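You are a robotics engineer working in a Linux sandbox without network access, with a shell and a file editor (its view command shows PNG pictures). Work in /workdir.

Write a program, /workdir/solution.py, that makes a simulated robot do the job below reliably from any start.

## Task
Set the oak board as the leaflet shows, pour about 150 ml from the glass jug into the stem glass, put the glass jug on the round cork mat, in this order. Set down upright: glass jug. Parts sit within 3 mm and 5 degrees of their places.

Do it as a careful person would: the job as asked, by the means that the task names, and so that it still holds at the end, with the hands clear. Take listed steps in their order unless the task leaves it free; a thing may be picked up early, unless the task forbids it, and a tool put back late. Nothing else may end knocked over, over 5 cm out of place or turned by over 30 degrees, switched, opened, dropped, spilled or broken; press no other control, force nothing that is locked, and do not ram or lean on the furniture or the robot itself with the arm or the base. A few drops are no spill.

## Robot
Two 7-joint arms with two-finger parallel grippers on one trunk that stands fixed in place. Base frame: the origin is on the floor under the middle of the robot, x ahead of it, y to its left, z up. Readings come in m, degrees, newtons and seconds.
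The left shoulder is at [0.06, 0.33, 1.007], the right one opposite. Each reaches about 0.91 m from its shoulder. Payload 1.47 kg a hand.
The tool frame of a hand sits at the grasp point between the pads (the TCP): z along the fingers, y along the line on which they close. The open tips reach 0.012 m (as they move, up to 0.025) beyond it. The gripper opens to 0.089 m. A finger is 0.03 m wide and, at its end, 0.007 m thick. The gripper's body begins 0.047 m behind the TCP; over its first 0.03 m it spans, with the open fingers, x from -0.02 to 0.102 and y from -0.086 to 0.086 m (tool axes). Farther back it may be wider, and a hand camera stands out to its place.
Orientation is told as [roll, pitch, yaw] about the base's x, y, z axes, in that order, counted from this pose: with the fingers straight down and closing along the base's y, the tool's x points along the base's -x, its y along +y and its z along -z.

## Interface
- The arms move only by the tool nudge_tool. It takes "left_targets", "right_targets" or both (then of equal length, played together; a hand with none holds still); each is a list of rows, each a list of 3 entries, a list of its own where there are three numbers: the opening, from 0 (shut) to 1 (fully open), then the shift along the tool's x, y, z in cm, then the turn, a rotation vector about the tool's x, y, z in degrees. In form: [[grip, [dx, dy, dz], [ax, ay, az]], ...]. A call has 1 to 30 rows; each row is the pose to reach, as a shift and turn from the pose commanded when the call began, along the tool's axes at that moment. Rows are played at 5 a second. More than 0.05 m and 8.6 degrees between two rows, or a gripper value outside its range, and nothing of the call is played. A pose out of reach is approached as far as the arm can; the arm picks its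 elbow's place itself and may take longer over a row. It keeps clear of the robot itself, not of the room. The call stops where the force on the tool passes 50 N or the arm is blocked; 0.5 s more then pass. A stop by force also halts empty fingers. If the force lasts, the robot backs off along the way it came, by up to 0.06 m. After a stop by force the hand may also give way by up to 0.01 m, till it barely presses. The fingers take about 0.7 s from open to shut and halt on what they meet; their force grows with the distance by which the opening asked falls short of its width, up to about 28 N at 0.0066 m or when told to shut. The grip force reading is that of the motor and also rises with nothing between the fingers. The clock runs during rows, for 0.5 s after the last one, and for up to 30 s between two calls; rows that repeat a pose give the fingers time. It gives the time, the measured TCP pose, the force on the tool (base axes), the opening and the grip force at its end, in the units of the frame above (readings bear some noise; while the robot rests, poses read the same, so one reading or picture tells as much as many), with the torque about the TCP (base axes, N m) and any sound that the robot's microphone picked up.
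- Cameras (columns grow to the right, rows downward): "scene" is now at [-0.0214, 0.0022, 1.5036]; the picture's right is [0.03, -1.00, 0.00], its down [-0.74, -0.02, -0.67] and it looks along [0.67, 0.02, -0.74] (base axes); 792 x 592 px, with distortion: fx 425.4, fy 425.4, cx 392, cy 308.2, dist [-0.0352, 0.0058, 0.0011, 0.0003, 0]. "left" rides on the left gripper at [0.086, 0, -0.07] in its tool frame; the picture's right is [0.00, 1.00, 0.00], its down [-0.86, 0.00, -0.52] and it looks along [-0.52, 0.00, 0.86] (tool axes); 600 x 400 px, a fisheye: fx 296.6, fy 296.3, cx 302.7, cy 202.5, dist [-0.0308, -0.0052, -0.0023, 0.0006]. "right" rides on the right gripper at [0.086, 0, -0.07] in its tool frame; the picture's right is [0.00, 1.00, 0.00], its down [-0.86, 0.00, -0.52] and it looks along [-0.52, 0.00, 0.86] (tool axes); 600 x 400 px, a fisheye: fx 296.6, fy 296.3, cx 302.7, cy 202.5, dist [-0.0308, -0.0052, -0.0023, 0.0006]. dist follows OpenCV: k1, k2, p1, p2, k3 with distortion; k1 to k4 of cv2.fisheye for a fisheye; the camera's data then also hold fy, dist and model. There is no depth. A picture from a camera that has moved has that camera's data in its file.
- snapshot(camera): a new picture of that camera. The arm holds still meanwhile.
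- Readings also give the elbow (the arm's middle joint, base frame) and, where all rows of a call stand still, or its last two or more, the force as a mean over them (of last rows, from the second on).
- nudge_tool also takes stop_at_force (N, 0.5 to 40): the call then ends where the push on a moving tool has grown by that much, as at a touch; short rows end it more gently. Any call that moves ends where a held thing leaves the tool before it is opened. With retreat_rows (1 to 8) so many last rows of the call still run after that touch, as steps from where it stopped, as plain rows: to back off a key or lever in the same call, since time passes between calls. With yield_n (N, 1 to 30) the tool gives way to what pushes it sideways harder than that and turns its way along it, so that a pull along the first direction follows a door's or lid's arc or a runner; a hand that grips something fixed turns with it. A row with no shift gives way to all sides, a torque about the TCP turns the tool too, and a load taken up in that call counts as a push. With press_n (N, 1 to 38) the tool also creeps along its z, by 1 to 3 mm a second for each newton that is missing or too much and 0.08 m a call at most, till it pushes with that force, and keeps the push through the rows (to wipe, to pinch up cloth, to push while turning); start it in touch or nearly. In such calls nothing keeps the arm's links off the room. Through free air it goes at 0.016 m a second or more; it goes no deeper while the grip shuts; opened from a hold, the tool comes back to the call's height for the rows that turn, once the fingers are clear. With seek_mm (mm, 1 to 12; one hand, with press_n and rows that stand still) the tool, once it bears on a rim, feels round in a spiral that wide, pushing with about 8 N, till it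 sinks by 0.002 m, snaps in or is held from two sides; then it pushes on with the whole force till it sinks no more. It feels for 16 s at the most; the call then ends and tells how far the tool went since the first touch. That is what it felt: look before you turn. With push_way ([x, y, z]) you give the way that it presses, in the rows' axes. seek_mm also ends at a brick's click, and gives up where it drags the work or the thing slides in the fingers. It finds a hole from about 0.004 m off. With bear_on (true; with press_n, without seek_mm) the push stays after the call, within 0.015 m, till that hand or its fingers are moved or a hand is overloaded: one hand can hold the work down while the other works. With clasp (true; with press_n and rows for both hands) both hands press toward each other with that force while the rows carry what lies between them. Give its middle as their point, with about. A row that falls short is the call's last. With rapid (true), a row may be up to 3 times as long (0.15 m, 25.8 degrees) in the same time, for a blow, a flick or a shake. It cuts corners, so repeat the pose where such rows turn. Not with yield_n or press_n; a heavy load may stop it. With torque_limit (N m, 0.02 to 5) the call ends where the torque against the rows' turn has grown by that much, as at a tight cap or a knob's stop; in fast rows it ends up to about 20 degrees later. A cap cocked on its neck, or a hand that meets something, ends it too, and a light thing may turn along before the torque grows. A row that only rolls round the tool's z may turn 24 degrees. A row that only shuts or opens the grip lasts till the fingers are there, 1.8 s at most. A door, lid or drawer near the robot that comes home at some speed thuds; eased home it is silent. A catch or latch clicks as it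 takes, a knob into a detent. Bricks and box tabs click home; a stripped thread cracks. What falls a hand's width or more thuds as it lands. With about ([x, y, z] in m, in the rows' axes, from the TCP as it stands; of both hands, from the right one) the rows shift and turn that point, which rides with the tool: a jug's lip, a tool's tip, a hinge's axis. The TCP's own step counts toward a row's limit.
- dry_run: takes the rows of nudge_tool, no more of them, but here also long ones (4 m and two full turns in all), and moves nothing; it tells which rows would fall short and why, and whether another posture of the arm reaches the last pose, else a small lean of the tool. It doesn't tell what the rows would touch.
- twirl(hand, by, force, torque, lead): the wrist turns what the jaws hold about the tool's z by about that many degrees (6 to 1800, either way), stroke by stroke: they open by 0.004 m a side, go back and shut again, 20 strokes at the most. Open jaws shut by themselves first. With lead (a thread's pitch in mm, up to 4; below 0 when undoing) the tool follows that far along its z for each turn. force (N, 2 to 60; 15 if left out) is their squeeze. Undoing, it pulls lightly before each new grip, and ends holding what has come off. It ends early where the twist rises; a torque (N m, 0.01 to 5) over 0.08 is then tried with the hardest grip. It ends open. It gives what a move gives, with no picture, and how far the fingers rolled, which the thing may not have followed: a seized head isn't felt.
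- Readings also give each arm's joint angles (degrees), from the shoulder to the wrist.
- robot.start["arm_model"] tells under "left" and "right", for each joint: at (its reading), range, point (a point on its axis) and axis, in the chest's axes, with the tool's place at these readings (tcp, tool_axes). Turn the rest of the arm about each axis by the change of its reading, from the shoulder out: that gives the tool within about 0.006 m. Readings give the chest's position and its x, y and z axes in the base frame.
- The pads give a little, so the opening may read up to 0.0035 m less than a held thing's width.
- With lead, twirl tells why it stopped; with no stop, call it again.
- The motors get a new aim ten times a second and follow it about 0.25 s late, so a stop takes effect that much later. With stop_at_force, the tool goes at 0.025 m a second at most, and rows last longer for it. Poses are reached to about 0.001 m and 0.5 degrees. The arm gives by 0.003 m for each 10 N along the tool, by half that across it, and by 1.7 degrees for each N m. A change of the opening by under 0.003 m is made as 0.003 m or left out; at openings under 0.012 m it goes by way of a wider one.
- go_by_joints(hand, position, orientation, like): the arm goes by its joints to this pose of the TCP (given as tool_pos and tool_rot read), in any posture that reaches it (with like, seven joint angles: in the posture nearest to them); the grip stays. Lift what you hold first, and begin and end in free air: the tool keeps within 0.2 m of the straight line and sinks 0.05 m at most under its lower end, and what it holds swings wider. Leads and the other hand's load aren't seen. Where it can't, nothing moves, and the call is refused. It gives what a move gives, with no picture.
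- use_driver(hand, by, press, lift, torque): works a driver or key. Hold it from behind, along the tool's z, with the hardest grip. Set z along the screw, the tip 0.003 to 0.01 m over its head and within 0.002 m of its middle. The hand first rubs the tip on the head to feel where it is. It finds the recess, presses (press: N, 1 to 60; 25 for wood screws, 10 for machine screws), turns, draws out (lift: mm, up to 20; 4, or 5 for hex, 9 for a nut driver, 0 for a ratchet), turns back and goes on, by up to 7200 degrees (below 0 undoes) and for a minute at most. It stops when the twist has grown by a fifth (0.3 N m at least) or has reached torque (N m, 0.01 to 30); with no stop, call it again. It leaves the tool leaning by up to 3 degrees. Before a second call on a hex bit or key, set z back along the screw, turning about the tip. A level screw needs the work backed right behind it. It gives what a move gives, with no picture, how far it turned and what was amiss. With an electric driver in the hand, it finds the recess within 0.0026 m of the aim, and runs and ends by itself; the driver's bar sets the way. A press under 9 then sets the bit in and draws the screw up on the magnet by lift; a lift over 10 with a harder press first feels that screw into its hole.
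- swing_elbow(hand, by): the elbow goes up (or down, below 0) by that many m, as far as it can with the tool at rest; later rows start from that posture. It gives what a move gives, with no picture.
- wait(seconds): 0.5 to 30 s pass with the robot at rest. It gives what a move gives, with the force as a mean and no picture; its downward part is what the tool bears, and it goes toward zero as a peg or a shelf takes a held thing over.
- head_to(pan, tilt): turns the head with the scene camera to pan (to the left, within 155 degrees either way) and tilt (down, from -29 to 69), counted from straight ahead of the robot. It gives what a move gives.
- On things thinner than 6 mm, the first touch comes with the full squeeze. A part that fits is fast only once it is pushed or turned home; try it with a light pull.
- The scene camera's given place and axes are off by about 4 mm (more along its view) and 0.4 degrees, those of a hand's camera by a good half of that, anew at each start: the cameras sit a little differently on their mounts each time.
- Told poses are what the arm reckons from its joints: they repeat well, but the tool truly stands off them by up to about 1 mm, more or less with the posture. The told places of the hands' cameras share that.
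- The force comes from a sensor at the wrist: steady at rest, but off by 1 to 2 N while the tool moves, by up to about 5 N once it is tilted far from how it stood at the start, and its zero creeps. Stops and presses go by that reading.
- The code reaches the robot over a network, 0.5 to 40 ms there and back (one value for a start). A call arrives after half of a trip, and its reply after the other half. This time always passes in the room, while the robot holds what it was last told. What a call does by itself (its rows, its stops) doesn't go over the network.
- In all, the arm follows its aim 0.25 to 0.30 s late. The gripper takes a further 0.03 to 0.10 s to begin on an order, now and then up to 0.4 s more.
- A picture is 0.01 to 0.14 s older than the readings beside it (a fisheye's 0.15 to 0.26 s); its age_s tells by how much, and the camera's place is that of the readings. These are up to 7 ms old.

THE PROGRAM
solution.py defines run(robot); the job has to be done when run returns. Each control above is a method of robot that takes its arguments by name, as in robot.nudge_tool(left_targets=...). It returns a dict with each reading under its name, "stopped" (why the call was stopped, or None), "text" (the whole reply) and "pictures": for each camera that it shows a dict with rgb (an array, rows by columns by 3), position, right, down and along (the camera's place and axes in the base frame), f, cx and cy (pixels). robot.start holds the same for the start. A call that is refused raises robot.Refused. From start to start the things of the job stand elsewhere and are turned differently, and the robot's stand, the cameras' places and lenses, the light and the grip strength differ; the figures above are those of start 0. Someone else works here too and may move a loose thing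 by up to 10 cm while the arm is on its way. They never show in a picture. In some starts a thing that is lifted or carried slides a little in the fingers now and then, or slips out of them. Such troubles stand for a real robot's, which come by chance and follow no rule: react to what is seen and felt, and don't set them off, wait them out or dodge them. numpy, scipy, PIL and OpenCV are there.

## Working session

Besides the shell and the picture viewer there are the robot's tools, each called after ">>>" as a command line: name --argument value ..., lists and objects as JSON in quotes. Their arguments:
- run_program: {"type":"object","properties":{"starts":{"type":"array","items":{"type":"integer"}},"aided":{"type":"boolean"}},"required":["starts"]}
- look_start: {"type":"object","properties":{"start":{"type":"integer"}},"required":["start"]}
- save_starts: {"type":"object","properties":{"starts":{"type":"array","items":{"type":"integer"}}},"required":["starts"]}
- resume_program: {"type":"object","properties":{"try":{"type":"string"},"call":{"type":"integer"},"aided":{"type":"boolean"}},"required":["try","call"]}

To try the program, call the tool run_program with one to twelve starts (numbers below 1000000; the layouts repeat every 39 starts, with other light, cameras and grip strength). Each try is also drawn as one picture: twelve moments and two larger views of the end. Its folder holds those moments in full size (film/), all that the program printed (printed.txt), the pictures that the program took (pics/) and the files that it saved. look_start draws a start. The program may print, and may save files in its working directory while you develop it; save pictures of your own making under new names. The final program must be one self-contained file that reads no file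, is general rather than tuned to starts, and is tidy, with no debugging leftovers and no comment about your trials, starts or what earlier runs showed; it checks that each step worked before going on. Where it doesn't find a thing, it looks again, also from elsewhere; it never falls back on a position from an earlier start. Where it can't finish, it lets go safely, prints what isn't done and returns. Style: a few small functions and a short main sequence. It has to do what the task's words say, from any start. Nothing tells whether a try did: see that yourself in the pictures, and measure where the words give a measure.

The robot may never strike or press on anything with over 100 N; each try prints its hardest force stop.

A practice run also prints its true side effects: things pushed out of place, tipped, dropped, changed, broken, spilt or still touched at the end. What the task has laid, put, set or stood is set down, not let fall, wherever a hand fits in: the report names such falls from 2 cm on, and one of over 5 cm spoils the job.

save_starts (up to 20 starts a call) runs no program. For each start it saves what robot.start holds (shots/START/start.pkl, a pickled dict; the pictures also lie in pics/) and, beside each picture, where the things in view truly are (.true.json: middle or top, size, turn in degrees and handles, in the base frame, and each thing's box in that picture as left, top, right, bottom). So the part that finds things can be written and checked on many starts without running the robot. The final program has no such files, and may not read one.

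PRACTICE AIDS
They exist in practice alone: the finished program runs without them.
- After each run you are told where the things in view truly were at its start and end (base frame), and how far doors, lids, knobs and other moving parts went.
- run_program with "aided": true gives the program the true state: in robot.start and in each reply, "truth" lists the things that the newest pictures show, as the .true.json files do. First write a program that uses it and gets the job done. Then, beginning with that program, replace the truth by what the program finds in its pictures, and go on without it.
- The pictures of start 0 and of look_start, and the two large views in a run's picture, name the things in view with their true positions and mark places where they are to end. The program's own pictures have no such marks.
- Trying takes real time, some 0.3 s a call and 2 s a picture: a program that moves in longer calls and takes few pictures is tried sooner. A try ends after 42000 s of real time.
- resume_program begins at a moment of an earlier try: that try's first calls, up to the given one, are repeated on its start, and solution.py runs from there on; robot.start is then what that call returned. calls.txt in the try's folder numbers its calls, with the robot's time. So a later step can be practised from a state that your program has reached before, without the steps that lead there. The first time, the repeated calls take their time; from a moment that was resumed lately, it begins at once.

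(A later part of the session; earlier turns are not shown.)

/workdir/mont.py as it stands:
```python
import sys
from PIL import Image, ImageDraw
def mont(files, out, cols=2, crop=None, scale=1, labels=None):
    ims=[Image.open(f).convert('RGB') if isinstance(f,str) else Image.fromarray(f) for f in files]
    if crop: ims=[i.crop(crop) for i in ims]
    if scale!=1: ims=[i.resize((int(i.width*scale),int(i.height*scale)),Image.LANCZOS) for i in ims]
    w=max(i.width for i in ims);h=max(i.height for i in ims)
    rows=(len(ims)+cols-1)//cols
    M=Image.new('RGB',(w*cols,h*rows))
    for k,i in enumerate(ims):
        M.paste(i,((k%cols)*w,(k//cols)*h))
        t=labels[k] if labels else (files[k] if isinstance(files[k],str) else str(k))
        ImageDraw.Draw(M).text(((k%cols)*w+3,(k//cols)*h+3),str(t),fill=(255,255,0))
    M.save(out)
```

>>> run_program --starts '[500,502,504,505,509,511,515,519,523,529,532,535]'

```text
start 500: the program ran to its end; ended at 1956 s after 1331 calls; force stops 0; side effects: none; picture: runs/074_start500/film.png
truly, at the start (base frame, m): oak board middle [0.631, -0.079, 0.752], turned 91.0 degrees; stem glass middle [0.581, 0.314, 0.833], turned -4.0 degrees; jar of sesame seeds middle [0.619, -0.46, 0.79], turned 19.0 degrees; jar of hemp seeds middle [0.575, -0.306, 0.79], turned -105.0 degrees; jar of chia seeds middle [0.398, -0.484, 0.79], turned 102.0 degrees; covered dish of goji berries middle [0.527, -0.403, 0.77], turned -151.0 degrees; garnish strawberry middle [0.508, -0.521, 0.761], turned 14.0 degrees; wooden seed scoop middle [0.448, -0.374, 0.762], turned 81.0 degrees; red paper straw middle [0.509, 0.158, 0.759], turned 86.0 degrees; green paper straw middle [0.512, 0.198, 0.759], turned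 86.0 degrees; glass jug middle [0.447, 0.324, 0.808], turned 86.0 degrees; round cork mat top [0.434, -0.095, 0.748], turned -102.0 degrees
truly, at the end (base frame, m): oak board middle [0.631, -0.079, 0.752], turned 91.0 degrees; stem glass middle [0.633, -0.179, 0.835], turned -32.0 degrees; jar of sesame seeds middle [0.592, -0.079, 0.792], turned 92.0 degrees; jar of hemp seeds middle [0.591, -0.018, 0.792], turned 161.0 degrees; jar of chia seeds middle [0.59, 0.044, 0.792], turned 23.0 degrees; covered dish of goji berries middle [0.664, 0.034, 0.772], turned -2.0 degrees; garnish strawberry middle [0.668, -0.028, 0.763], turned 86.0 degrees; wooden seed scoop middle [0.67, -0.082, 0.796], turned 92.0 degrees; red paper straw middle [0.577, -0.124, 0.845], turned 3.0 degrees; green paper straw middle [0.688, -0.121, 0.845], turned -67.0 degrees; glass jug middle [0.417, -0.103, 0.808], turned 120.0 degrees; round cork mat top [0.434, -0.095, 0.748], turned -102.0 degrees; dark grey board middle [0.533, -0.415, 0.749], turned -98.0 degrees; dark grey board middle [0.516, 0.259, 0.749], turned -4.0 degrees
149 ml are in the glass.
Done.

start 502: the program ran to its end; ended at 2357 s after 1536 calls; force stops 0; side effects: none; picture: runs/074_start502/film.png
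truly, at the start (base frame, m): oak board middle [0.664, 0.004, 0.752], turned -86.0 degrees; stem glass middle [0.567, 0.418, 0.833], turned 81.0 degrees; jar of sesame seeds middle [0.687, -0.407, 0.79], turned -42.0 degrees; jar of hemp seeds middle [0.471, -0.38, 0.79], turned 115.0 degrees; jar of chia seeds middle [0.641, -0.232, 0.79], turned -100.0 degrees; covered dish of goji berries middle [0.562, -0.313, 0.77], turned -101.0 degrees; garnish strawberry middle [0.535, -0.174, 0.757], turned 142.0 degrees; wooden seed scoop middle [0.492, -0.274, 0.762], turned 82.0 degrees; red paper straw middle [0.716, 0.333, 0.759], turned 171.0 degrees; green paper straw middle [0.677, 0.34, 0.759], turned 171.0 degrees; glass jug middle [0.546, 0.285, 0.808], turned 171.0 degrees; round cork mat top [0.465, -0.003, 0.748], turned -88.0 degrees
truly, at the end (base frame, m): oak board middle [0.664, 0.004, 0.752], turned -86.0 degrees; stem glass middle [0.571, 0.41, 0.782], turned -149.0 degrees; jar of sesame seeds middle [0.703, 0.007, 0.792], turned 6.0 degrees; jar of hemp seeds middle [0.709, -0.055, 0.792], turned 30.0 degrees; jar of chia seeds middle [0.712, -0.117, 0.792], turned -125.0 degrees; covered dish of goji berries middle [0.637, -0.111, 0.772], turned 126.0 degrees; garnish strawberry middle [0.629, -0.048, 0.763], turned 126.0 degrees; wooden seed scoop middle [0.625, 0.005, 0.796], turned -86.0 degrees; red paper straw middle [0.716, 0.333, 0.759], turned 171.0 degrees; green paper straw middle [0.677, 0.34, 0.759], turned 171.0 degrees; glass jug middle [0.545, 0.285, 0.808], turned 171.0 degrees; round cork mat top [0.465, -0.003, 0.748], turned -88.0 degrees; dark grey board middle [0.617, 0.349, 0.749], turned 81.0 degrees; dark grey board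 middle [0.577, -0.313, 0.749], turned -97.0 degrees
Trouble: the glass does not go down
Trouble: the glass does not go down
Trouble: the glass does not show in close views
Trouble: the glass does not show in close views
Trouble: the glass is nowhere to be seen
Trouble: the glass does not show in close views
Trouble: the fingers did not find the glass
Trouble: the glass is no longer where it was
Trouble: the glass is nowhere to be seen
Trouble: the glass is no longer where it was
Not done: set the glass, set the red straw, set the green straw, pour 150 ml, put the jug on the cork mat, see that the straws still stand

start 504: the program ran to its end; ended at 2613 s after 1792 calls; force stops 0; side effects: none; picture: runs/074_start504/film.png
truly, at the start (base frame, m): oak board middle [0.498, -0.013, 0.752], turned -90.0 degrees; stem glass middle [0.469, 0.39, 0.833], turned 128.0 degrees; jar of sesame seeds middle [0.556, -0.449, 0.79], turned -161.0 degrees; jar of hemp seeds middle [0.505, -0.314, 0.79], turned -177.0 degrees; jar of chia seeds middle [0.392, -0.325, 0.79], turned -130.0 degrees; covered dish of goji berries middle [0.347, -0.22, 0.768], turned 17.0 degrees; garnish strawberry middle [0.436, -0.46, 0.761], turned -124.0 degrees; wooden seed scoop middle [0.337, -0.321, 0.762], turned 92.0 degrees; red paper straw middle [0.632, 0.443, 0.759], turned -142.0 degrees; green paper straw middle [0.601, 0.418, 0.759], turned -142.0 degrees; glass jug middle [0.552, 0.285, 0.808], turned -142.0 degrees; round cork mat top [0.308, -0.061, 0.748], turned -90.0 degrees
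truly, at the end (base frame, m): oak board middle [0.498, -0.013, 0.752], turned -90.0 degrees; stem glass middle [0.498, 0.087, 0.835], turned 152.0 degrees; jar of sesame seeds middle [0.538, -0.012, 0.792], turned -29.0 degrees; jar of hemp seeds middle [0.538, -0.075, 0.792], turned 75.0 degrees; jar of chia seeds middle [0.539, -0.137, 0.792], turned 66.0 degrees; covered dish of goji berries middle [0.464, -0.125, 0.772], turned -66.0 degrees; garnish strawberry middle [0.461, -0.062, 0.763], turned 129.0 degrees; wooden seed scoop middle [0.46, -0.009, 0.796], turned -90.0 degrees; red paper straw middle [0.553, 0.031, 0.845], turned -106.0 degrees; green paper straw middle [0.443, 0.031, 0.845], turned -24.0 degrees; glass jug middle [0.291, -0.052, 0.808], turned 62.0 degrees; round cork mat top [0.308, -0.061, 0.748], turned -90.0 degrees; dark grey board middle [0.428, -0.346, 0.749], turned -87.0 degrees; dark grey board middle [0.553, 0.38, 0.749], turned 128.0 degrees
Trouble: no way to take the strawberry
Trouble: the fingers did not find the green straw
162 ml are in the glass.
Done.

start 505: the program ran to its end; ended at 1941 s after 1373 calls; force stops 0; side effects: none; picture: runs/074_start505/film.png
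truly, at the start (base frame, m): oak board middle [0.735, 0.104, 0.752], turned -89.0 degrees; stem glass middle [0.738, 0.512, 0.833], turned -17.0 degrees; jar of sesame seeds middle [0.627, -0.127, 0.79], turned 130.0 degrees; jar of hemp seeds middle [0.712, -0.304, 0.79], turned 72.0 degrees; jar of chia seeds middle [0.506, -0.3, 0.79], turned 88.0 degrees; covered dish of goji berries middle [0.615, -0.219, 0.77], turned 133.0 degrees; garnish strawberry middle [0.704, -0.163, 0.761], turned 95.0 degrees; wooden seed scoop middle [0.527, -0.21, 0.762], turned 95.0 degrees; red paper straw middle [0.635, 0.375, 0.759], turned 73.0 degrees; green paper straw middle [0.646, 0.413, 0.759], turned 73.0 degrees; glass jug middle [0.609, 0.55, 0.808], turned 73.0 degrees; round cork mat top [0.553, 0.115, 0.748], turned -91.0 degrees
truly, at the end (base frame, m): oak board middle [0.735, 0.104, 0.752], turned -89.0 degrees; stem glass middle [0.733, 0.202, 0.835], turned -37.0 degrees; jar of sesame seeds middle [0.775, 0.105, 0.792], turned 146.0 degrees; jar of hemp seeds middle [0.776, 0.042, 0.792], turned 64.0 degrees; jar of chia seeds middle [0.777, -0.02, 0.792], turned 13.0 degrees; covered dish of goji berries middle [0.703, -0.009, 0.772], turned 75.0 degrees; garnish strawberry middle [0.699, 0.052, 0.763], turned 48.0 degrees; wooden seed scoop middle [0.697, 0.106, 0.796], turned -87.0 degrees; red paper straw middle [0.79, 0.149, 0.845], turned -66.0 degrees; green paper straw middle [0.678, 0.147, 0.845], turned -36.0 degrees; glass jug middle [0.548, 0.131, 0.808], turned 16.0 degrees; round cork mat top [0.553, 0.115, 0.748], turned -91.0 degrees; dark grey board middle [0.663, 0.472, 0.749], turned -17.0 degrees
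147 ml are in the glass.
Done.

start 509: the program ran to its end; ended at 1636 s after 1133 calls; force stops 0; side effects: none; picture: runs/074_start509/film.png
truly, at the start (base frame, m): oak board middle [0.731, 0.051, 0.752], turned -88.0 degrees; stem glass middle [0.646, 0.323, 0.833], turned -158.0 degrees; jar of sesame seeds middle [0.634, -0.211, 0.79], turned -2.0 degrees; jar of hemp seeds middle [0.595, -0.068, 0.76], turned 178.0 degrees; jar of chia seeds middle [0.7, -0.25, 0.79], turned -90.0 degrees; covered dish of goji berries middle [0.54, -0.383, 0.767], turned -72.0 degrees; garnish strawberry middle [0.662, -0.151, 0.761], turned -148.0 degrees; wooden seed scoop middle [0.53, -0.221, 0.762], turned 89.0 degrees; red paper straw middle [0.642, 0.495, 0.759], turned -68.0 degrees; green paper straw middle [0.657, 0.458, 0.759], turned -68.0 degrees; glass jug middle [0.771, 0.373, 0.808], turned -68.0 degrees; round cork mat top [0.554, 0.029, 0.748], turned -110.0 degrees
truly, at the end (base frame, m): oak board middle [0.731, 0.051, 0.752], turned -88.0 degrees; stem glass middle [0.729, 0.151, 0.835], turned 125.0 degrees; jar of sesame seeds middle [0.77, 0.053, 0.792], turned 28.0 degrees; jar of hemp seeds middle [0.772, -0.009, 0.792], turned -129.0 degrees; jar of chia seeds middle [0.774, -0.071, 0.792], turned -16.0 degrees; covered dish of goji berries middle [0.7, -0.061, 0.772], turned 106.0 degrees; garnish strawberry middle [0.696, 0.0, 0.763], turned 148.0 degrees; wooden seed scoop middle [0.692, 0.055, 0.796], turned -90.0 degrees; red paper straw middle [0.785, 0.097, 0.845], turned -16.0 degrees; green paper straw middle [0.673, 0.093, 0.845], turned 9.0 degrees; glass jug middle [0.535, 0.033, 0.808],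 turned 76.0 degrees; round cork mat top [0.554, 0.029, 0.748], turned -110.0 degrees; dark grey board middle [0.68, 0.402, 0.749], turned -158.0 degrees
Trouble: the green straw did not come along
143 ml are in the glass.
Done.

start 511: the program ran to its end; ended at 1877 s after 1327 calls; force stops 0; side effects: none; picture: runs/074_start511/film.png
truly, at the start (base frame, m): oak board middle [0.668, -0.013, 0.752], turned -96.0 degrees; stem glass middle [0.544, 0.37, 0.833], turned 133.0 degrees; jar of sesame seeds middle [0.684, -0.461, 0.79], turned -167.0 degrees; jar of hemp seeds middle [0.567, -0.471, 0.79], turned -96.0 degrees; jar of chia seeds middle [0.478, -0.437, 0.79], turned -114.0 degrees; covered dish of goji berries middle [0.612, -0.321, 0.77], turned -42.0 degrees; garnish strawberry middle [0.551, -0.241, 0.761], turned -120.0 degrees; wooden seed scoop middle [0.498, -0.331, 0.762], turned 92.0 degrees; red paper straw middle [0.703, 0.436, 0.759], turned -137.0 degrees; green paper straw middle [0.674, 0.409, 0.759], turned -137.0 degrees; glass jug middle [0.636, 0.272, 0.808], turned -137.0 degrees; round cork mat top [0.492, -0.09, 0.748], turned -87.0 degrees
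truly, at the end (base frame, m): oak board middle [0.668, -0.013, 0.752], turned -96.0 degrees; stem glass middle [0.678, 0.086, 0.835], turned 80.0 degrees; jar of sesame seeds middle [0.709, -0.018, 0.792], turned 30.0 degrees; jar of hemp seeds middle [0.702, -0.079, 0.792], turned -13.0 degrees; jar of chia seeds middle [0.695, -0.142, 0.792], turned -176.0 degrees; covered dish of goji berries middle [0.623, -0.121, 0.772], turned 112.0 degrees; garnish strawberry middle [0.625, -0.06, 0.763], turned -104.0 degrees; wooden seed scoop middle [0.631, -0.005, 0.796], turned -96.0 degrees; red paper straw middle [0.728, 0.024, 0.845], turned -20.0 degrees; green paper straw middle [0.618, 0.036, 0.845], turned 14.0 degrees; glass jug middle [0.473, -0.085, 0.808], turned 74.0 degrees; round cork mat top [0.492, -0.09, 0.748], turned -87.0 degrees; dark grey board middle [0.59, -0.355, 0.749], turned -87.0 degrees; dark grey board middle [0.629, 0.367, 0.749], turned 133.0 degrees
Trouble: the fingers did not find the green straw
150 ml are in the glass.
Done.

start 515: the program ran to its end; ended at 2506 s after 1702 calls; force stops 0; side effects: none; picture: runs/074_start515/film.png
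truly, at the start (base frame, m): oak board middle [0.698, 0.015, 0.752], turned -92.0 degrees; stem glass middle [0.632, 0.297, 0.833], turned -128.0 degrees; jar of sesame seeds middle [0.819, -0.462, 0.76], turned -87.0 degrees; jar of hemp seeds middle [0.683, -0.29, 0.79], turned -166.0 degrees; jar of chia seeds middle [0.669, -0.427, 0.79], turned -151.0 degrees; covered dish of goji berries middle [0.547, -0.462, 0.77], turned 10.0 degrees; garnish strawberry middle [0.577, -0.217, 0.757], turned -5.0 degrees; wooden seed scoop middle [0.53, -0.321, 0.762], turned 89.0 degrees; red paper straw middle [0.543, 0.444, 0.759], turned -38.0 degrees; green paper straw middle [0.575, 0.419, 0.759], turned -38.0 degrees; glass jug middle [0.716, 0.402, 0.808], turned -38.0 degrees; round cork mat top [0.522, -0.103, 0.748], turned -82.0 degrees
truly, at the end (base frame, m): oak board middle [0.698, 0.015, 0.752], turned -92.0 degrees; stem glass middle [0.703, 0.115, 0.835], turned 169.0 degrees; jar of sesame seeds middle [0.738, 0.013, 0.792], turned -113.0 degrees; jar of hemp seeds middle [0.735, -0.048, 0.792], turned -87.0 degrees; jar of chia seeds middle [0.733, -0.11, 0.792], turned -74.0 degrees; covered dish of goji berries middle [0.661, -0.095, 0.772], turned -66.0 degrees; garnish strawberry middle [0.66, -0.034, 0.763], turned -43.0 degrees; wooden seed scoop middle [0.66, 0.021, 0.796], turned -93.0 degrees; red paper straw middle [0.756, 0.058, 0.845], turned -29.0 degrees; green paper straw middle [0.644, 0.062, 0.845], turned 23.0 degrees; glass jug middle [0.501, -0.078, 0.808], turned 15.0 degrees; round cork mat top [0.507, -0.097, 0.748], turned -83.0 degrees; dark grey board middle [0.622, 0.381, 0.749], turned -128.0 degrees; dark grey board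 middle [0.62, -0.35, 0.749], turned -90.0 degrees
Trouble: the sesame jar slipped out of the hand
Trouble: no way to the top of the red straw
Trouble: the red straw is nowhere to be seen
149 ml are in the glass.
Trouble: the cork mat was not seen in its place
Trouble: the jug is no longer where it was
Trouble: the jug is no longer where it was
Done.

start 519: the program ran to its end; ended at 2260 s after 1585 calls; force stops 0; side effects: none; picture: runs/074_start519/film.png
truly, at the start (base frame, m): oak board middle [0.629, 0.104, 0.752], turned -95.0 degrees; stem glass middle [0.501, 0.436, 0.833], turned 172.0 degrees; jar of sesame seeds middle [0.524, -0.138, 0.79], turned -179.0 degrees; jar of hemp seeds middle [0.416, -0.323, 0.79], turned 30.0 degrees; jar of chia seeds middle [0.495, -0.362, 0.79], turned -145.0 degrees; covered dish of goji berries middle [0.564, -0.212, 0.77], turned -99.0 degrees; garnish strawberry middle [0.509, -0.303, 0.761], turned 140.0 degrees; wooden seed scoop middle [0.461, -0.213, 0.762], turned 79.0 degrees; red paper straw middle [0.582, 0.587, 0.759], turned -98.0 degrees; green paper straw middle [0.576, 0.547, 0.759], turned -98.0 degrees; glass jug middle [0.634, 0.418, 0.808], turned -98.0 degrees; round cork mat top [0.417, 0.02, 0.748], turned -86.0 degrees
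truly, at the end (base frame, m): oak board middle [0.629, 0.104, 0.752], turned -95.0 degrees; stem glass middle [0.639, 0.203, 0.835], turned 177.0 degrees; jar of sesame seeds middle [0.668, 0.101, 0.792], turned -141.0 degrees; jar of hemp seeds middle [0.664, 0.038, 0.792], turned 167.0 degrees; jar of chia seeds middle [0.658, -0.023, 0.792], turned 77.0 degrees; covered dish of goji berries middle [0.584, -0.005, 0.772], turned 162.0 degrees; garnish strawberry middle [0.588, 0.057, 0.763], turned -40.0 degrees; wooden seed scoop middle [0.592, 0.111, 0.796], turned -93.0 degrees; red paper straw middle [0.688, 0.143, 0.845], turned 29.0 degrees; green paper straw middle [0.577, 0.154, 0.845], turned -25.0 degrees; glass jug middle [0.401, 0.031, 0.808], turned 52.0 degrees; round cork mat top [0.417, 0.02, 0.748], turned -86.0 degrees; dark grey board middle [0.568, 0.488, 0.749], turned 172.0 degrees; dark grey board middle [0.545, -0.256, 0.749], turned -99.0 degrees
Trouble: the hemp jar slipped out of the hand
Trouble: the red straw did not come along
Trouble: the red straw did not come along
143 ml are in the glass.
Done.

start 523: the program ran to its end; ended at 2064 s after 1505 calls; force stops 0; side effects: none; picture: runs/074_start523/film.png
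truly, at the start (base frame, m): oak board middle [0.67, -0.082, 0.752], turned -94.0 degrees; stem glass middle [0.679, 0.304, 0.833], turned -19.0 degrees; jar of sesame seeds middle [0.69, -0.494, 0.79], turned 33.0 degrees; jar of hemp seeds middle [0.533, -0.213, 0.76], turned -7.0 degrees; jar of chia seeds middle [0.604, -0.36, 0.79], turned -38.0 degrees; covered dish of goji berries middle [0.561, -0.454, 0.77], turned 123.0 degrees; garnish strawberry middle [0.519, -0.541, 0.757], turned -7.0 degrees; wooden seed scoop middle [0.501, -0.373, 0.762], turned 85.0 degrees; red paper straw middle [0.569, 0.172, 0.759], turned 71.0 degrees; green paper straw middle [0.582, 0.21, 0.759], turned 71.0 degrees; glass jug middle [0.552, 0.349, 0.808], turned 71.0 degrees; round cork mat top [0.46, -0.037, 0.748], turned -86.0 degrees
truly, at the end (base frame, m): oak board middle [0.67, -0.082, 0.752], turned -94.0 degrees; stem glass middle [0.676, 0.017, 0.835], turned 22.0 degrees; jar of sesame seeds middle [0.71, -0.086, 0.792], turned 147.0 degrees; jar of hemp seeds middle [0.706, -0.148, 0.792], turned 5.0 degrees; jar of chia seeds middle [0.702, -0.209, 0.792], turned -173.0 degrees; covered dish of goji berries middle [0.627, -0.192, 0.772], turned -3.0 degrees; garnish strawberry middle [0.628, -0.13, 0.763], turned -37.0 degrees; wooden seed scoop middle [0.633, -0.076, 0.796], turned -94.0 degrees; red paper straw middle [0.728, -0.041, 0.845], turned 52.0 degrees; green paper straw middle [0.617, -0.034, 0.845], turned -162.0 degrees; glass jug middle [0.446, -0.024, 0.808], turned 45.0 degrees; round cork mat top [0.46, -0.037, 0.748], turned -86.0 degrees; dark grey board middle [0.59, -0.406, 0.749], turned -93.0 degrees
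Trouble: the green straw did not come along
144 ml are in the glass.
Done.

start 529: the program ran to its end; ended at 1910 s after 1329 calls; force stops 0; side effects: none; picture: runs/074_start529/film.png
truly, at the start (base frame, m): oak board middle [0.644, 0.099, 0.752], turned -89.0 degrees; stem glass middle [0.694, 0.412, 0.833], turned -79.0 degrees; jar of sesame seeds middle [0.398, -0.066, 0.76], turned 177.0 degrees; jar of hemp seeds middle [0.614, -0.188, 0.79], turned -155.0 degrees; jar of chia seeds middle [0.507, -0.307, 0.79], turned -13.0 degrees; covered dish of goji berries middle [0.586, -0.384, 0.767], turned -9.0 degrees; garnish strawberry middle [0.453, -0.319, 0.761], turned -94.0 degrees; wooden seed scoop middle [0.43, -0.221, 0.762], turned 89.0 degrees; red paper straw middle [0.525, 0.439, 0.759], turned 11.0 degrees; green paper straw middle [0.564, 0.447, 0.759], turned 11.0 degrees; glass jug middle [0.668, 0.544, 0.808], turned 11.0 degrees; round cork mat top [0.445, 0.12, 0.748], turned -111.0 degrees
truly, at the end (base frame, m): oak board middle [0.644, 0.099, 0.752], turned -89.0 degrees; stem glass middle [0.644, 0.199, 0.835], turned -146.0 degrees; jar of sesame seeds middle [0.684, 0.099, 0.792], turned 163.0 degrees; jar of hemp seeds middle [0.685, 0.037, 0.792], turned -71.0 degrees; jar of chia seeds middle [0.686, -0.024, 0.792], turned -97.0 degrees; covered dish of goji berries middle [0.611, -0.014, 0.772], turned 45.0 degrees; garnish strawberry middle [0.607, 0.048, 0.763], turned -38.0 degrees; wooden seed scoop middle [0.606, 0.102, 0.796], turned -88.0 degrees; red paper straw middle [0.7, 0.144, 0.845], turned -67.0 degrees; green paper straw middle [0.588, 0.142, 0.845], turned -52.0 degrees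; glass jug middle [0.431, 0.135, 0.808], turned 41.0 degrees; round cork mat top [0.445, 0.12, 0.748], turned -111.0 degrees; dark grey board middle [0.623, 0.459, 0.749], turned -79.0 degrees; dark grey board middle [0.52, -0.25, 0.749], turned -90.0 degrees
Trouble: the goji dish slipped out of the hand
Trouble: the scoop is no longer where it was
150 ml are in the glass.
Done.

start 532: the program ran to its end; ended at 1552 s after 1063 calls; force stops 0; side effects: none; picture: runs/074_start532/film.png
truly, at the start (base frame, m): oak board middle [0.67, 0.07, 0.752], turned -90.0 degrees; stem glass middle [0.643, 0.424, 0.833], turned -58.0 degrees; jar of sesame seeds middle [0.622, -0.38, 0.79], turned 5.0 degrees; jar of hemp seeds middle [0.552, -0.249, 0.79], turned -15.0 degrees; jar of chia seeds middle [0.627, -0.225, 0.79], turned 148.0 degrees; covered dish of goji berries middle [0.698, -0.369, 0.77], turned 87.0 degrees; garnish strawberry middle [0.555, -0.371, 0.761], turned 81.0 degrees; wooden seed scoop middle [0.492, -0.238, 0.762], turned 91.0 degrees; red paper straw middle [0.475, 0.388, 0.759], turned 32.0 degrees; green paper straw middle [0.509, 0.41, 0.759], turned 32.0 degrees; glass jug middle [0.571, 0.537, 0.808], turned 32.0 degrees; round cork mat top [0.504, 0.121, 0.748], turned -85.0 degrees
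truly, at the end (base frame, m): oak board middle [0.67, 0.07, 0.752], turned -90.0 degrees; stem glass middle [0.67, 0.169, 0.835], turned -137.0 degrees; jar of sesame seeds middle [0.71, 0.071, 0.792], turned 167.0 degrees; jar of hemp seeds middle [0.709, 0.007, 0.792], turned 79.0 degrees; jar of chia seeds middle [0.711, -0.055, 0.792], turned -111.0 degrees; covered dish of goji berries middle [0.636, -0.042, 0.772], turned 126.0 degrees; garnish strawberry middle [0.631, 0.02, 0.763], turned -167.0 degrees; wooden seed scoop middle [0.632, 0.074, 0.796], turned -89.0 degrees; red paper straw middle [0.727, 0.114, 0.845], turned -66.0 degrees; green paper straw middle [0.614, 0.113, 0.845], turned -52.0 degrees; glass jug middle [0.485, 0.13, 0.808], turned 60.0 degrees; round cork mat top [0.504, 0.121, 0.748], turned -85.0 degrees; dark grey board middle [0.56, 0.442, 0.749], turned -58.0 degrees; dark grey board middle [0.584, -0.262, 0.749], turned -88.0 degrees
149 ml are in the glass.
Done.

start 535: the program ran to its end; ended at 1496 s after 1068 calls; force stops 0; side effects: none; picture: runs/074_start535/film.png
truly, at the start (base frame, m): oak board middle [0.56, 0.01, 0.752], turned -90.0 degrees; stem glass middle [0.576, 0.258, 0.833], turned -87.0 degrees; jar of sesame seeds middle [0.478, -0.407, 0.79], turned 127.0 degrees; jar of hemp seeds middle [0.53, -0.301, 0.79], turned -116.0 degrees; jar of chia seeds middle [0.458, -0.33, 0.79], turned -128.0 degrees; covered dish of goji berries middle [0.456, -0.226, 0.77], turned -98.0 degrees; garnish strawberry middle [0.386, -0.378, 0.761], turned -72.0 degrees; wooden seed scoop middle [0.369, -0.274, 0.762], turned 84.0 degrees; red paper straw middle [0.412, 0.31, 0.759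], turned 3.0 degrees; green paper straw middle [0.452, 0.312, 0.759], turned 3.0 degrees; glass jug middle [0.57, 0.392, 0.808], turned 3.0 degrees; round cork mat top [0.387, -0.012, 0.748], turned -88.0 degrees
truly, at the end (base frame, m): oak board middle [0.56, 0.01, 0.752], turned -90.0 degrees; stem glass middle [0.561, 0.11, 0.835], turned -119.0 degrees; jar of sesame seeds middle [0.6, 0.011, 0.792], turned 83.0 degrees; jar of hemp seeds middle [0.6, -0.052, 0.792], turned 141.0 degrees; jar of chia seeds middle [0.601, -0.113, 0.792], turned 158.0 degrees; covered dish of goji berries middle [0.526, -0.102, 0.772], turned 166.0 degrees; garnish strawberry middle [0.523, -0.039, 0.763], turned 121.0 degrees; wooden seed scoop middle [0.522, 0.014, 0.796], turned -90.0 degrees; red paper straw middle [0.616, 0.055, 0.845], turned -128.0 degrees; green paper straw middle [0.505, 0.054, 0.845], turned 6.0 degrees; glass jug middle [0.369, -0.005, 0.808], turned 75.0 degrees; round cork mat top [0.387, -0.012, 0.748], turned -88.0 degrees; dark grey board middle [0.456, -0.31, 0.749], turned -95.0 degrees; dark grey board middle [0.513, 0.315, 0.749], turned -87.0 degrees
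148 ml are in the glass.
Done.
```

```bash
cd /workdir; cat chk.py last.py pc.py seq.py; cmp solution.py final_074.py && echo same
```

```text
"""chk.py < lines: start | board x y yaw | glass ses hemp chia goji berry scoop red green (x y z, mm) | scoop yaw | jug x y z yaw | cork x y"""
import sys,numpy as np
H=np.array([(-100,0),(0,40),(62,40),(124,40),(112,-34),(50,-38),(-4,-38),(-44,56),(-44,-56)],float);Z=[835,792,792,792,772,763,796,845,845]
for l in sys.stdin:
    v=[float(x) for x in l.replace('|',' ').split()]
    if not v: continue
    n,bx,by,yaw=v[:4];P=np.reshape(v[4:31],(9,3));sy,jx,jy,jz,jyaw,cx,cy=v[31:]
    def off(y): a=np.radians(y);return np.linalg.norm(P[:,:2]-(H@np.array([[np.cos(a),np.sin(a)],[-np.sin(a),np.cos(a)]])+(bx,by)),axis=1)
    y=min(np.arange(yaw-.5,yaw+.51,.05),key=lambda y:(off(y)**2).sum())
    a=np.radians(jyaw-90);j=np.hypot(jx+19.5*np.cos(a)-cx,jy+19.5*np.sin(a)-cy)
    print('%d off'%n,' '.join('%.1f'%d for d in off(y)),'| dz max %.0f'%np.abs(P[:,2]-Z).max(),'| scoop %.1f deg'%((sy-y+180)%360-180),'| jug off %.0f z %d'%(j,jz))
"""last.py RUNPREFIX: the last picture of the pour in each logless try"""
import sys,glob
from mont import mont
ims=[];lab=[]
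for d in sorted(glob.glob(f'/workdir/runs/{sys.argv[1]}*')):
    L=[l.split() for l in open(d+'/calls.txt')];k=[l[3] for l in L]
    P=dict(zip([i for i,x in enumerate(k) if x=='snapshot'],sorted([f for f in glob.glob(d+'/pics/*.png') if '/000_' not in f],key=lambda f:int(f.split('/')[-1].split('_')[0]))))
    i=max(i for i in P if k[i-9:i+1]==['nudge_tool','snapshot']*5)
    ims.append(P[i]);lab.append(d[-3:])
mont(ims,'/workdir/v/a.png',4,scale=.7,labels=lab)
"""pc.py RUN call... : the pictures taken at these calls (runs without a log)"""
import sys,glob
from mont import mont
d=glob.glob(f'/workdir/runs/{sys.argv[1]}')[0]
P=dict(zip([int(l.split()[0]) for l in open(d+'/calls.txt') if 'snapshot' in l],sorted([f for f in glob.glob(d+'/pics/*.png') if '/000_' not in f],key=lambda f:int(f.split('/')[-1].split('_')[0]))))
if __name__=='__main__':
    n=[int(a) for a in sys.argv[2:]];mont([P[k] for k in n],'/workdir/v/a.png',3,scale=.85,labels=['%d %s'%(k,P[k].split('/')[-1]) for k in n])
import sys,glob
d=glob.glob(f'/workdir/runs/{sys.argv[1]}')[0]
L=[l.split() for l in open(d+'/calls.txt')]
s=''.join({'snapshot':'S','wait':'.','nudge_tool':'n','go_by_joints':'J','head_to':'h'}[l[3]] for l in L)
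for i in range(int(sys.argv[2]),min(len(s),int(sys.argv[3])),100): print(i+1,'(%ss)'%L[i][1],' '.join(s[k:k+10] for k in range(i,i+100,10)))
same
```

View /workdir/runs/074_start502/film.png

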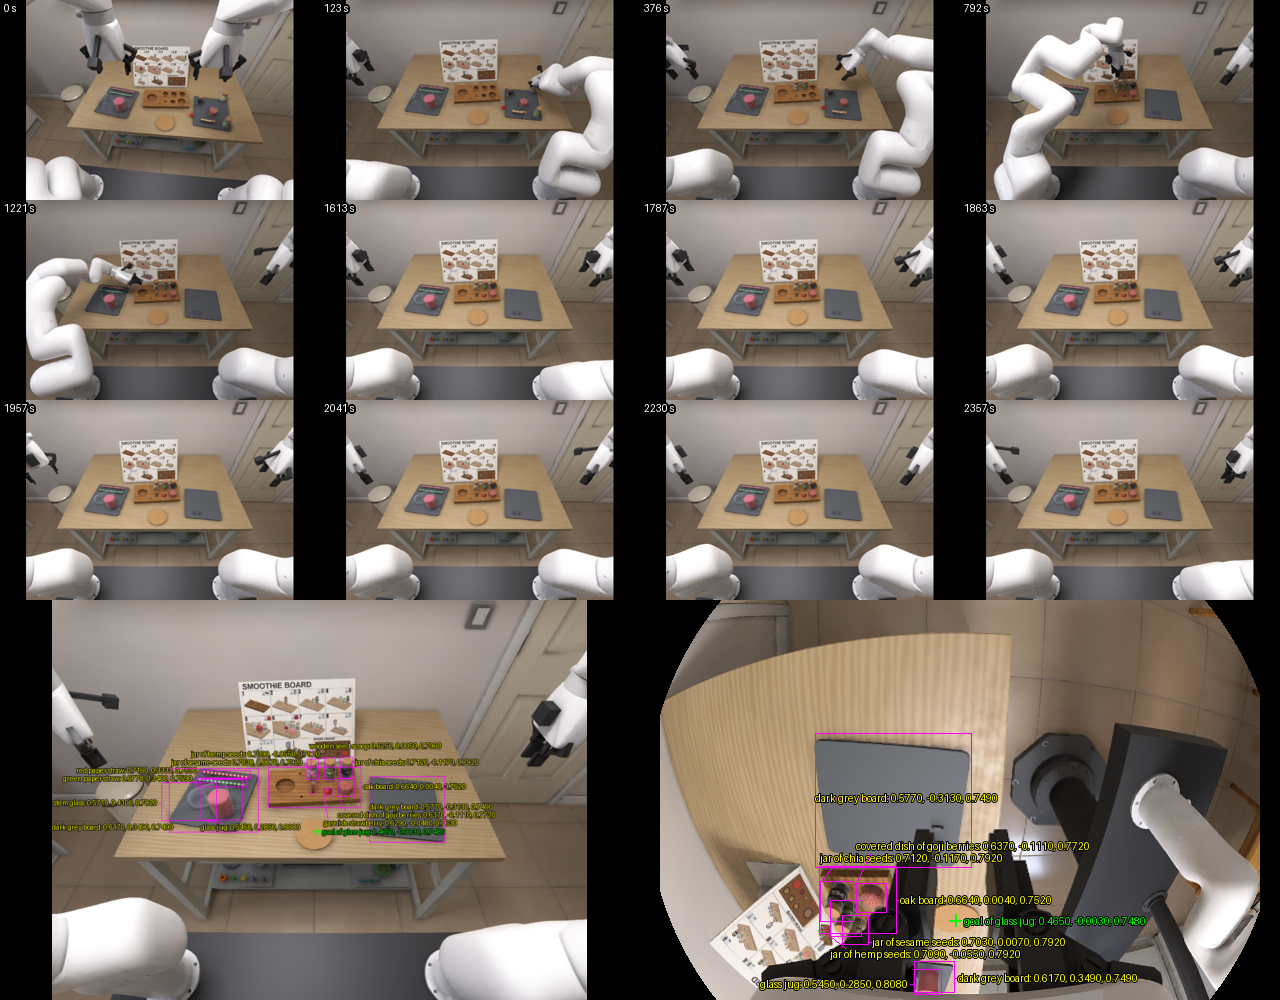

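```bash
cd /workdir && python3 chk.py <<'EOF'
500 631 -79 91 | 633 -179 835 592 -79 792 591 -18 792 590 44 792 664 34 772 668 -28 763 670 -82 796 577 -124 845 688 -121 845 | 92 | 417 -103 808 120 | 434 -95
504 498 -13 -90 | 498 87 835 538 -12 792 538 -75 792 539 -137 792 464 -125 772 461 -62 763 460 -9 796 553 31 845 443 31 845 | -90 | 291 -52 808 62 | 308 -61
505 735 104 -89 | 733 202 835 775 105 792 776 42 792 777 -20 792 703 -9 772 699 52 763 697 106 796 790 149 845 678 147 845 | -87 | 548 131 808 16 | 553 115
509 731 51 -88 | 729 151 835 770 53 792 772 -9 792 774 -71 792 700 -61 772 696 0 763 692 55 796 785 97 845 673 93 845 | -90 | 535 33 808 76 | 554 29
511 668 -13 -96 | 678 86 835 709 -18 792 702 -79 792 695 -142 792 623 -121 772 625 -60 763 631 -5 796 728 24 845 618 36 845 | -96 | 473 -85 808 74 | 492 -90
515 698 15 -92 | 703 115 835 738 13 792 735 -48 792 733 -110 792 661 -95 772 660 -34 763 660 21 796 756 58 845 644 62 845 | -93 | 501 -78 808 15 | 507 -97
519 629 104 -95 | 639 203 835 668 101 792 664 38 792 658 -23 792 584 -5 772 588 57 763 592 111 796 688 143 845 577 154 845 | -93 | 401 31 808 52 | 417 20
523 670 -82 -94 | 676 17 835 710 -86 792 706 -148 792 702 -209 792 627 -192 772 628 -130 763 633 -76 796 728 -41 845 617 -34 845 | -94 | 446 -24 808 45 | 460 -37
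529 644 99 -89 | 644 199 835 684 99 792 685 37 792 686 -24 792 611 -14 772 607 48 763 606 102 796 700 144 845 588 142 845 | -88 | 431 135 808 41 | 445 120
532 670 70 -90 | 670 169 835 710 71 792 709 7 792 711 -55 792 636 -42 772 631 20 763 632 74 796 727 114 845 614 113 845 | -89 | 485 130 808 60 | 504 121
535 560 10 -90 | 561 110 835 600 11 792 600 -52 792 601 -113 792 526 -102 772 523 -39 763 522 14 796 616 55 845 505 54 845 | -90 | 369 -5 808 75 | 387 -12
EOF
python3 seq.py 074_start502 500 1300; python3 last.py '074_start5[0-35][!2]'; ls runs/074_start502/film
```

```text
500 off 0.4 1.2 1.0 1.0 0.9 0.5 1.0 1.3 1.2 | dz max 0 | scoop 1.1 deg | jug off 2 z 808
504 off 0.3 0.9 0.2 0.7 0.3 1.4 0.1 0.9 1.1 | dz max 0 | scoop -0.1 deg | jug off 0 z 808
505 off 2.0 0.2 0.8 1.0 0.4 1.6 1.2 0.2 0.2 | dz max 0 | scoop 1.9 deg | jug off 3 z 808
509 off 0.9 1.3 1.1 1.0 1.0 1.5 1.4 0.8 0.8 | dz max 0 | scoop -1.6 deg | jug off 1 z 808
511 off 0.5 1.5 0.6 1.5 0.3 1.2 0.4 1.0 1.3 | dz max 0 | scoop -0.1 deg | jug off 0 z 808
515 off 1.3 0.5 0.8 0.5 1.3 1.9 0.6 1.2 1.0 | dz max 0 | scoop -0.8 deg | jug off 1 z 808
519 off 1.1 1.0 1.0 0.4 1.1 1.5 0.6 0.8 1.1 | dz max 0 | scoop 2.2 deg | jug off 1 z 808
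523 off 1.1 1.3 1.5 0.8 1.6 1.0 0.9 1.3 0.3 | dz max 0 | scoop -0.1 deg | jug off 1 z 808
529 off 1.1 0.5 0.5 0.8 0.7 0.7 0.6 0.6 0.6 | dz max 0 | scoop 1.4 deg | jug off 1 z 808
532 off 1.0 1.0 1.4 1.4 0.0 1.0 0.0 1.0 1.0 | dz max 0 | scoop 1.0 deg | jug off 2 z 808
535 off 1.2 0.9 0.1 1.2 0.2 1.4 0.1 0.9 1.1 | dz max 0 | scoop -0.1 deg | jug off 2 z 808
501 (752.2s) n...nnnnJ. J.SJJJJ.SJ J.SJJ.nn.S nn...nn... nnnnJ.SJJJ J.SJJ.SJJ. SJJJJ.SJ.S JJJJ.nn.Sn n...nnnnn. Sn.Sn.Sn.n
601 (940.1s) n.n...nnnn J.SJJ.SJ.S JJ.nn.Snn. ..nnnn.Sn. Sn.Sn.n.n. nn....nnnn J.SJJ.SJJ. SJJ.nn.Snn ...nnnn.Sn .Sn.Sn.nn.
701 (1128.7s) n...nnnnJ. SJJ.SJ.SJJ .nn.Snn... nnnn.Sn.Sn .Sn.n.n.nn nn.Sn.Sn.S n.n.n.n.n. n.n.n.n.n. n.n.n.n.n. n.n.n.n.n.
801 (1280.2s) n.n.n.n.n. n.n.n.n.n. n.n.n.nnnn .Sn.Sn.Sn. n.n.nnnn.S n.Sn.Sn.n. n.n.n.n.n. n.n.n.n.n. n.n.n.n.n. n.n.n.n.n.
901 (1432.6s) n.n.n.n.n. n.n.n.n.n. n.nnnn.Sn. Sn.Sn.n.n. nn....nnnn J.SJJ.SJ.S J.SJ.SJ.SJ .SJ.SJJJ.S JJ.SJ.SJ.S J.SJ.SJ.SJ
1001 (1575.9s) .SJJ.SJ.SJ .SJJ.SJ.SJ .SJ.SJ.SJ. SJ.SJ.SJ.S J.SJ.SJ.SJ J.SJ.SJ.SJ J.SJ.SJ.SJ .SJ.SJ.SJ. SJ.SJ.SJ.S J.SJ.SJ.SJ
1101 (1710.5s) .SJ.SJ.SJ. SJ.SJ.SJ.S J.SJ.SJJ.S JJ.SJ.SJJ. SJ.SJ.SJ.S J.SJJ.SJ.S J.SJJ.SJ.S J.SJJ.SJ.S J.SJ.SJ.SJ .SJ.SJ.SJ.
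1201 (1840.0s) SJ.SJ.SJ.S J.SJ.SJ.SJ .SJJ.SJ.SJ .SJ.SJJ.SJ .SJ.SJ.SJ. SJ.SJ.SJJ. SJ.SJ.SJ.S J.SJ.SJ.SJ .SJ.SJJ.SJ .SJJ.SJJ.S
00_0s.png
01_123s.png
02_376s.png
03_792s.png
04_1221s.png
05_1613s.png
06_1787s.png
07_1863s.png
08_1957s.png
09_2041s.png
10_2230s.png
11_2357s.png
```

View /workdir/v/a.png

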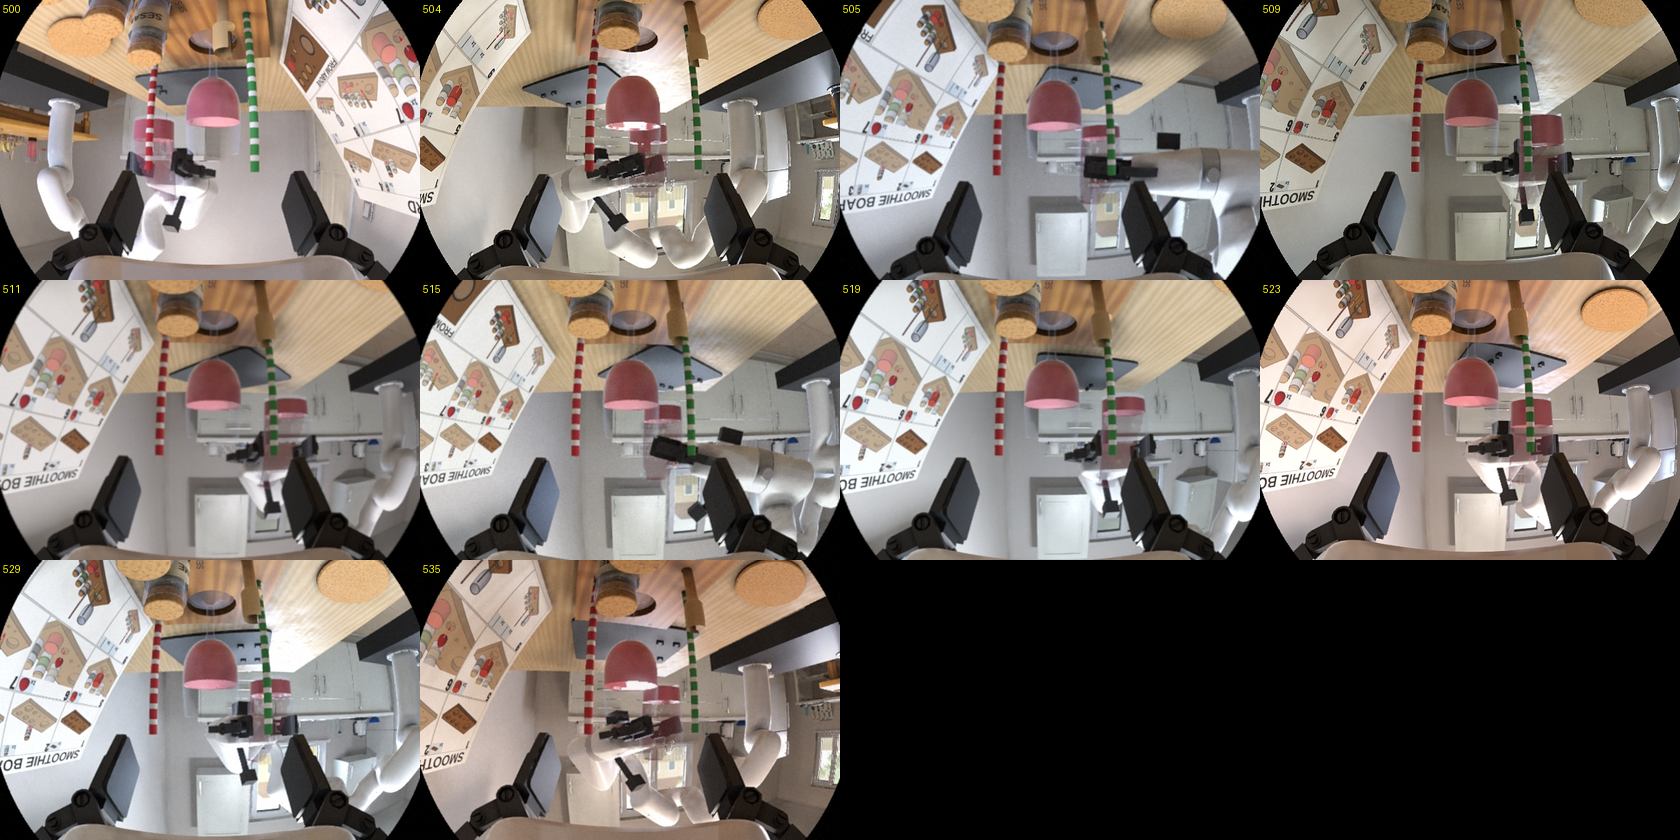

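```bash
cd /workdir; grep snapshot runs/074_start502/calls.txt | awk '$1>540 && $1<965 {printf "%s ",$1}'; python3 pc.py 074_start502 579 597 624 638 652 665 686 700 715
```

```text
547 553 557 561 567 570 579 591 594 597 613 617 620 627 638 641 644 663 667 671 678 689 692 695 711 715 718 725 736 739 742 754 757 760 832 835 838 850 853 856 928 931 934 953 957 960 963 Traceback (most recent call last):
  File "/workdir/pc.py", line 7, in <module>
    n=[int(a) for a in sys.argv[2:]];mont([P[k] for k in n],'/workdir/v/a.png',3,scale=.85,labels=['%d %s'%(k,P[k].split('/')[-1]) for k in n])
                                           ~^^^
KeyError: 624
```

```bash
cd /workdir && python3 pc.py 074_start502 579 597 627 644 678 695 725 742 760 838 934 957
```

```text
(no output)
```

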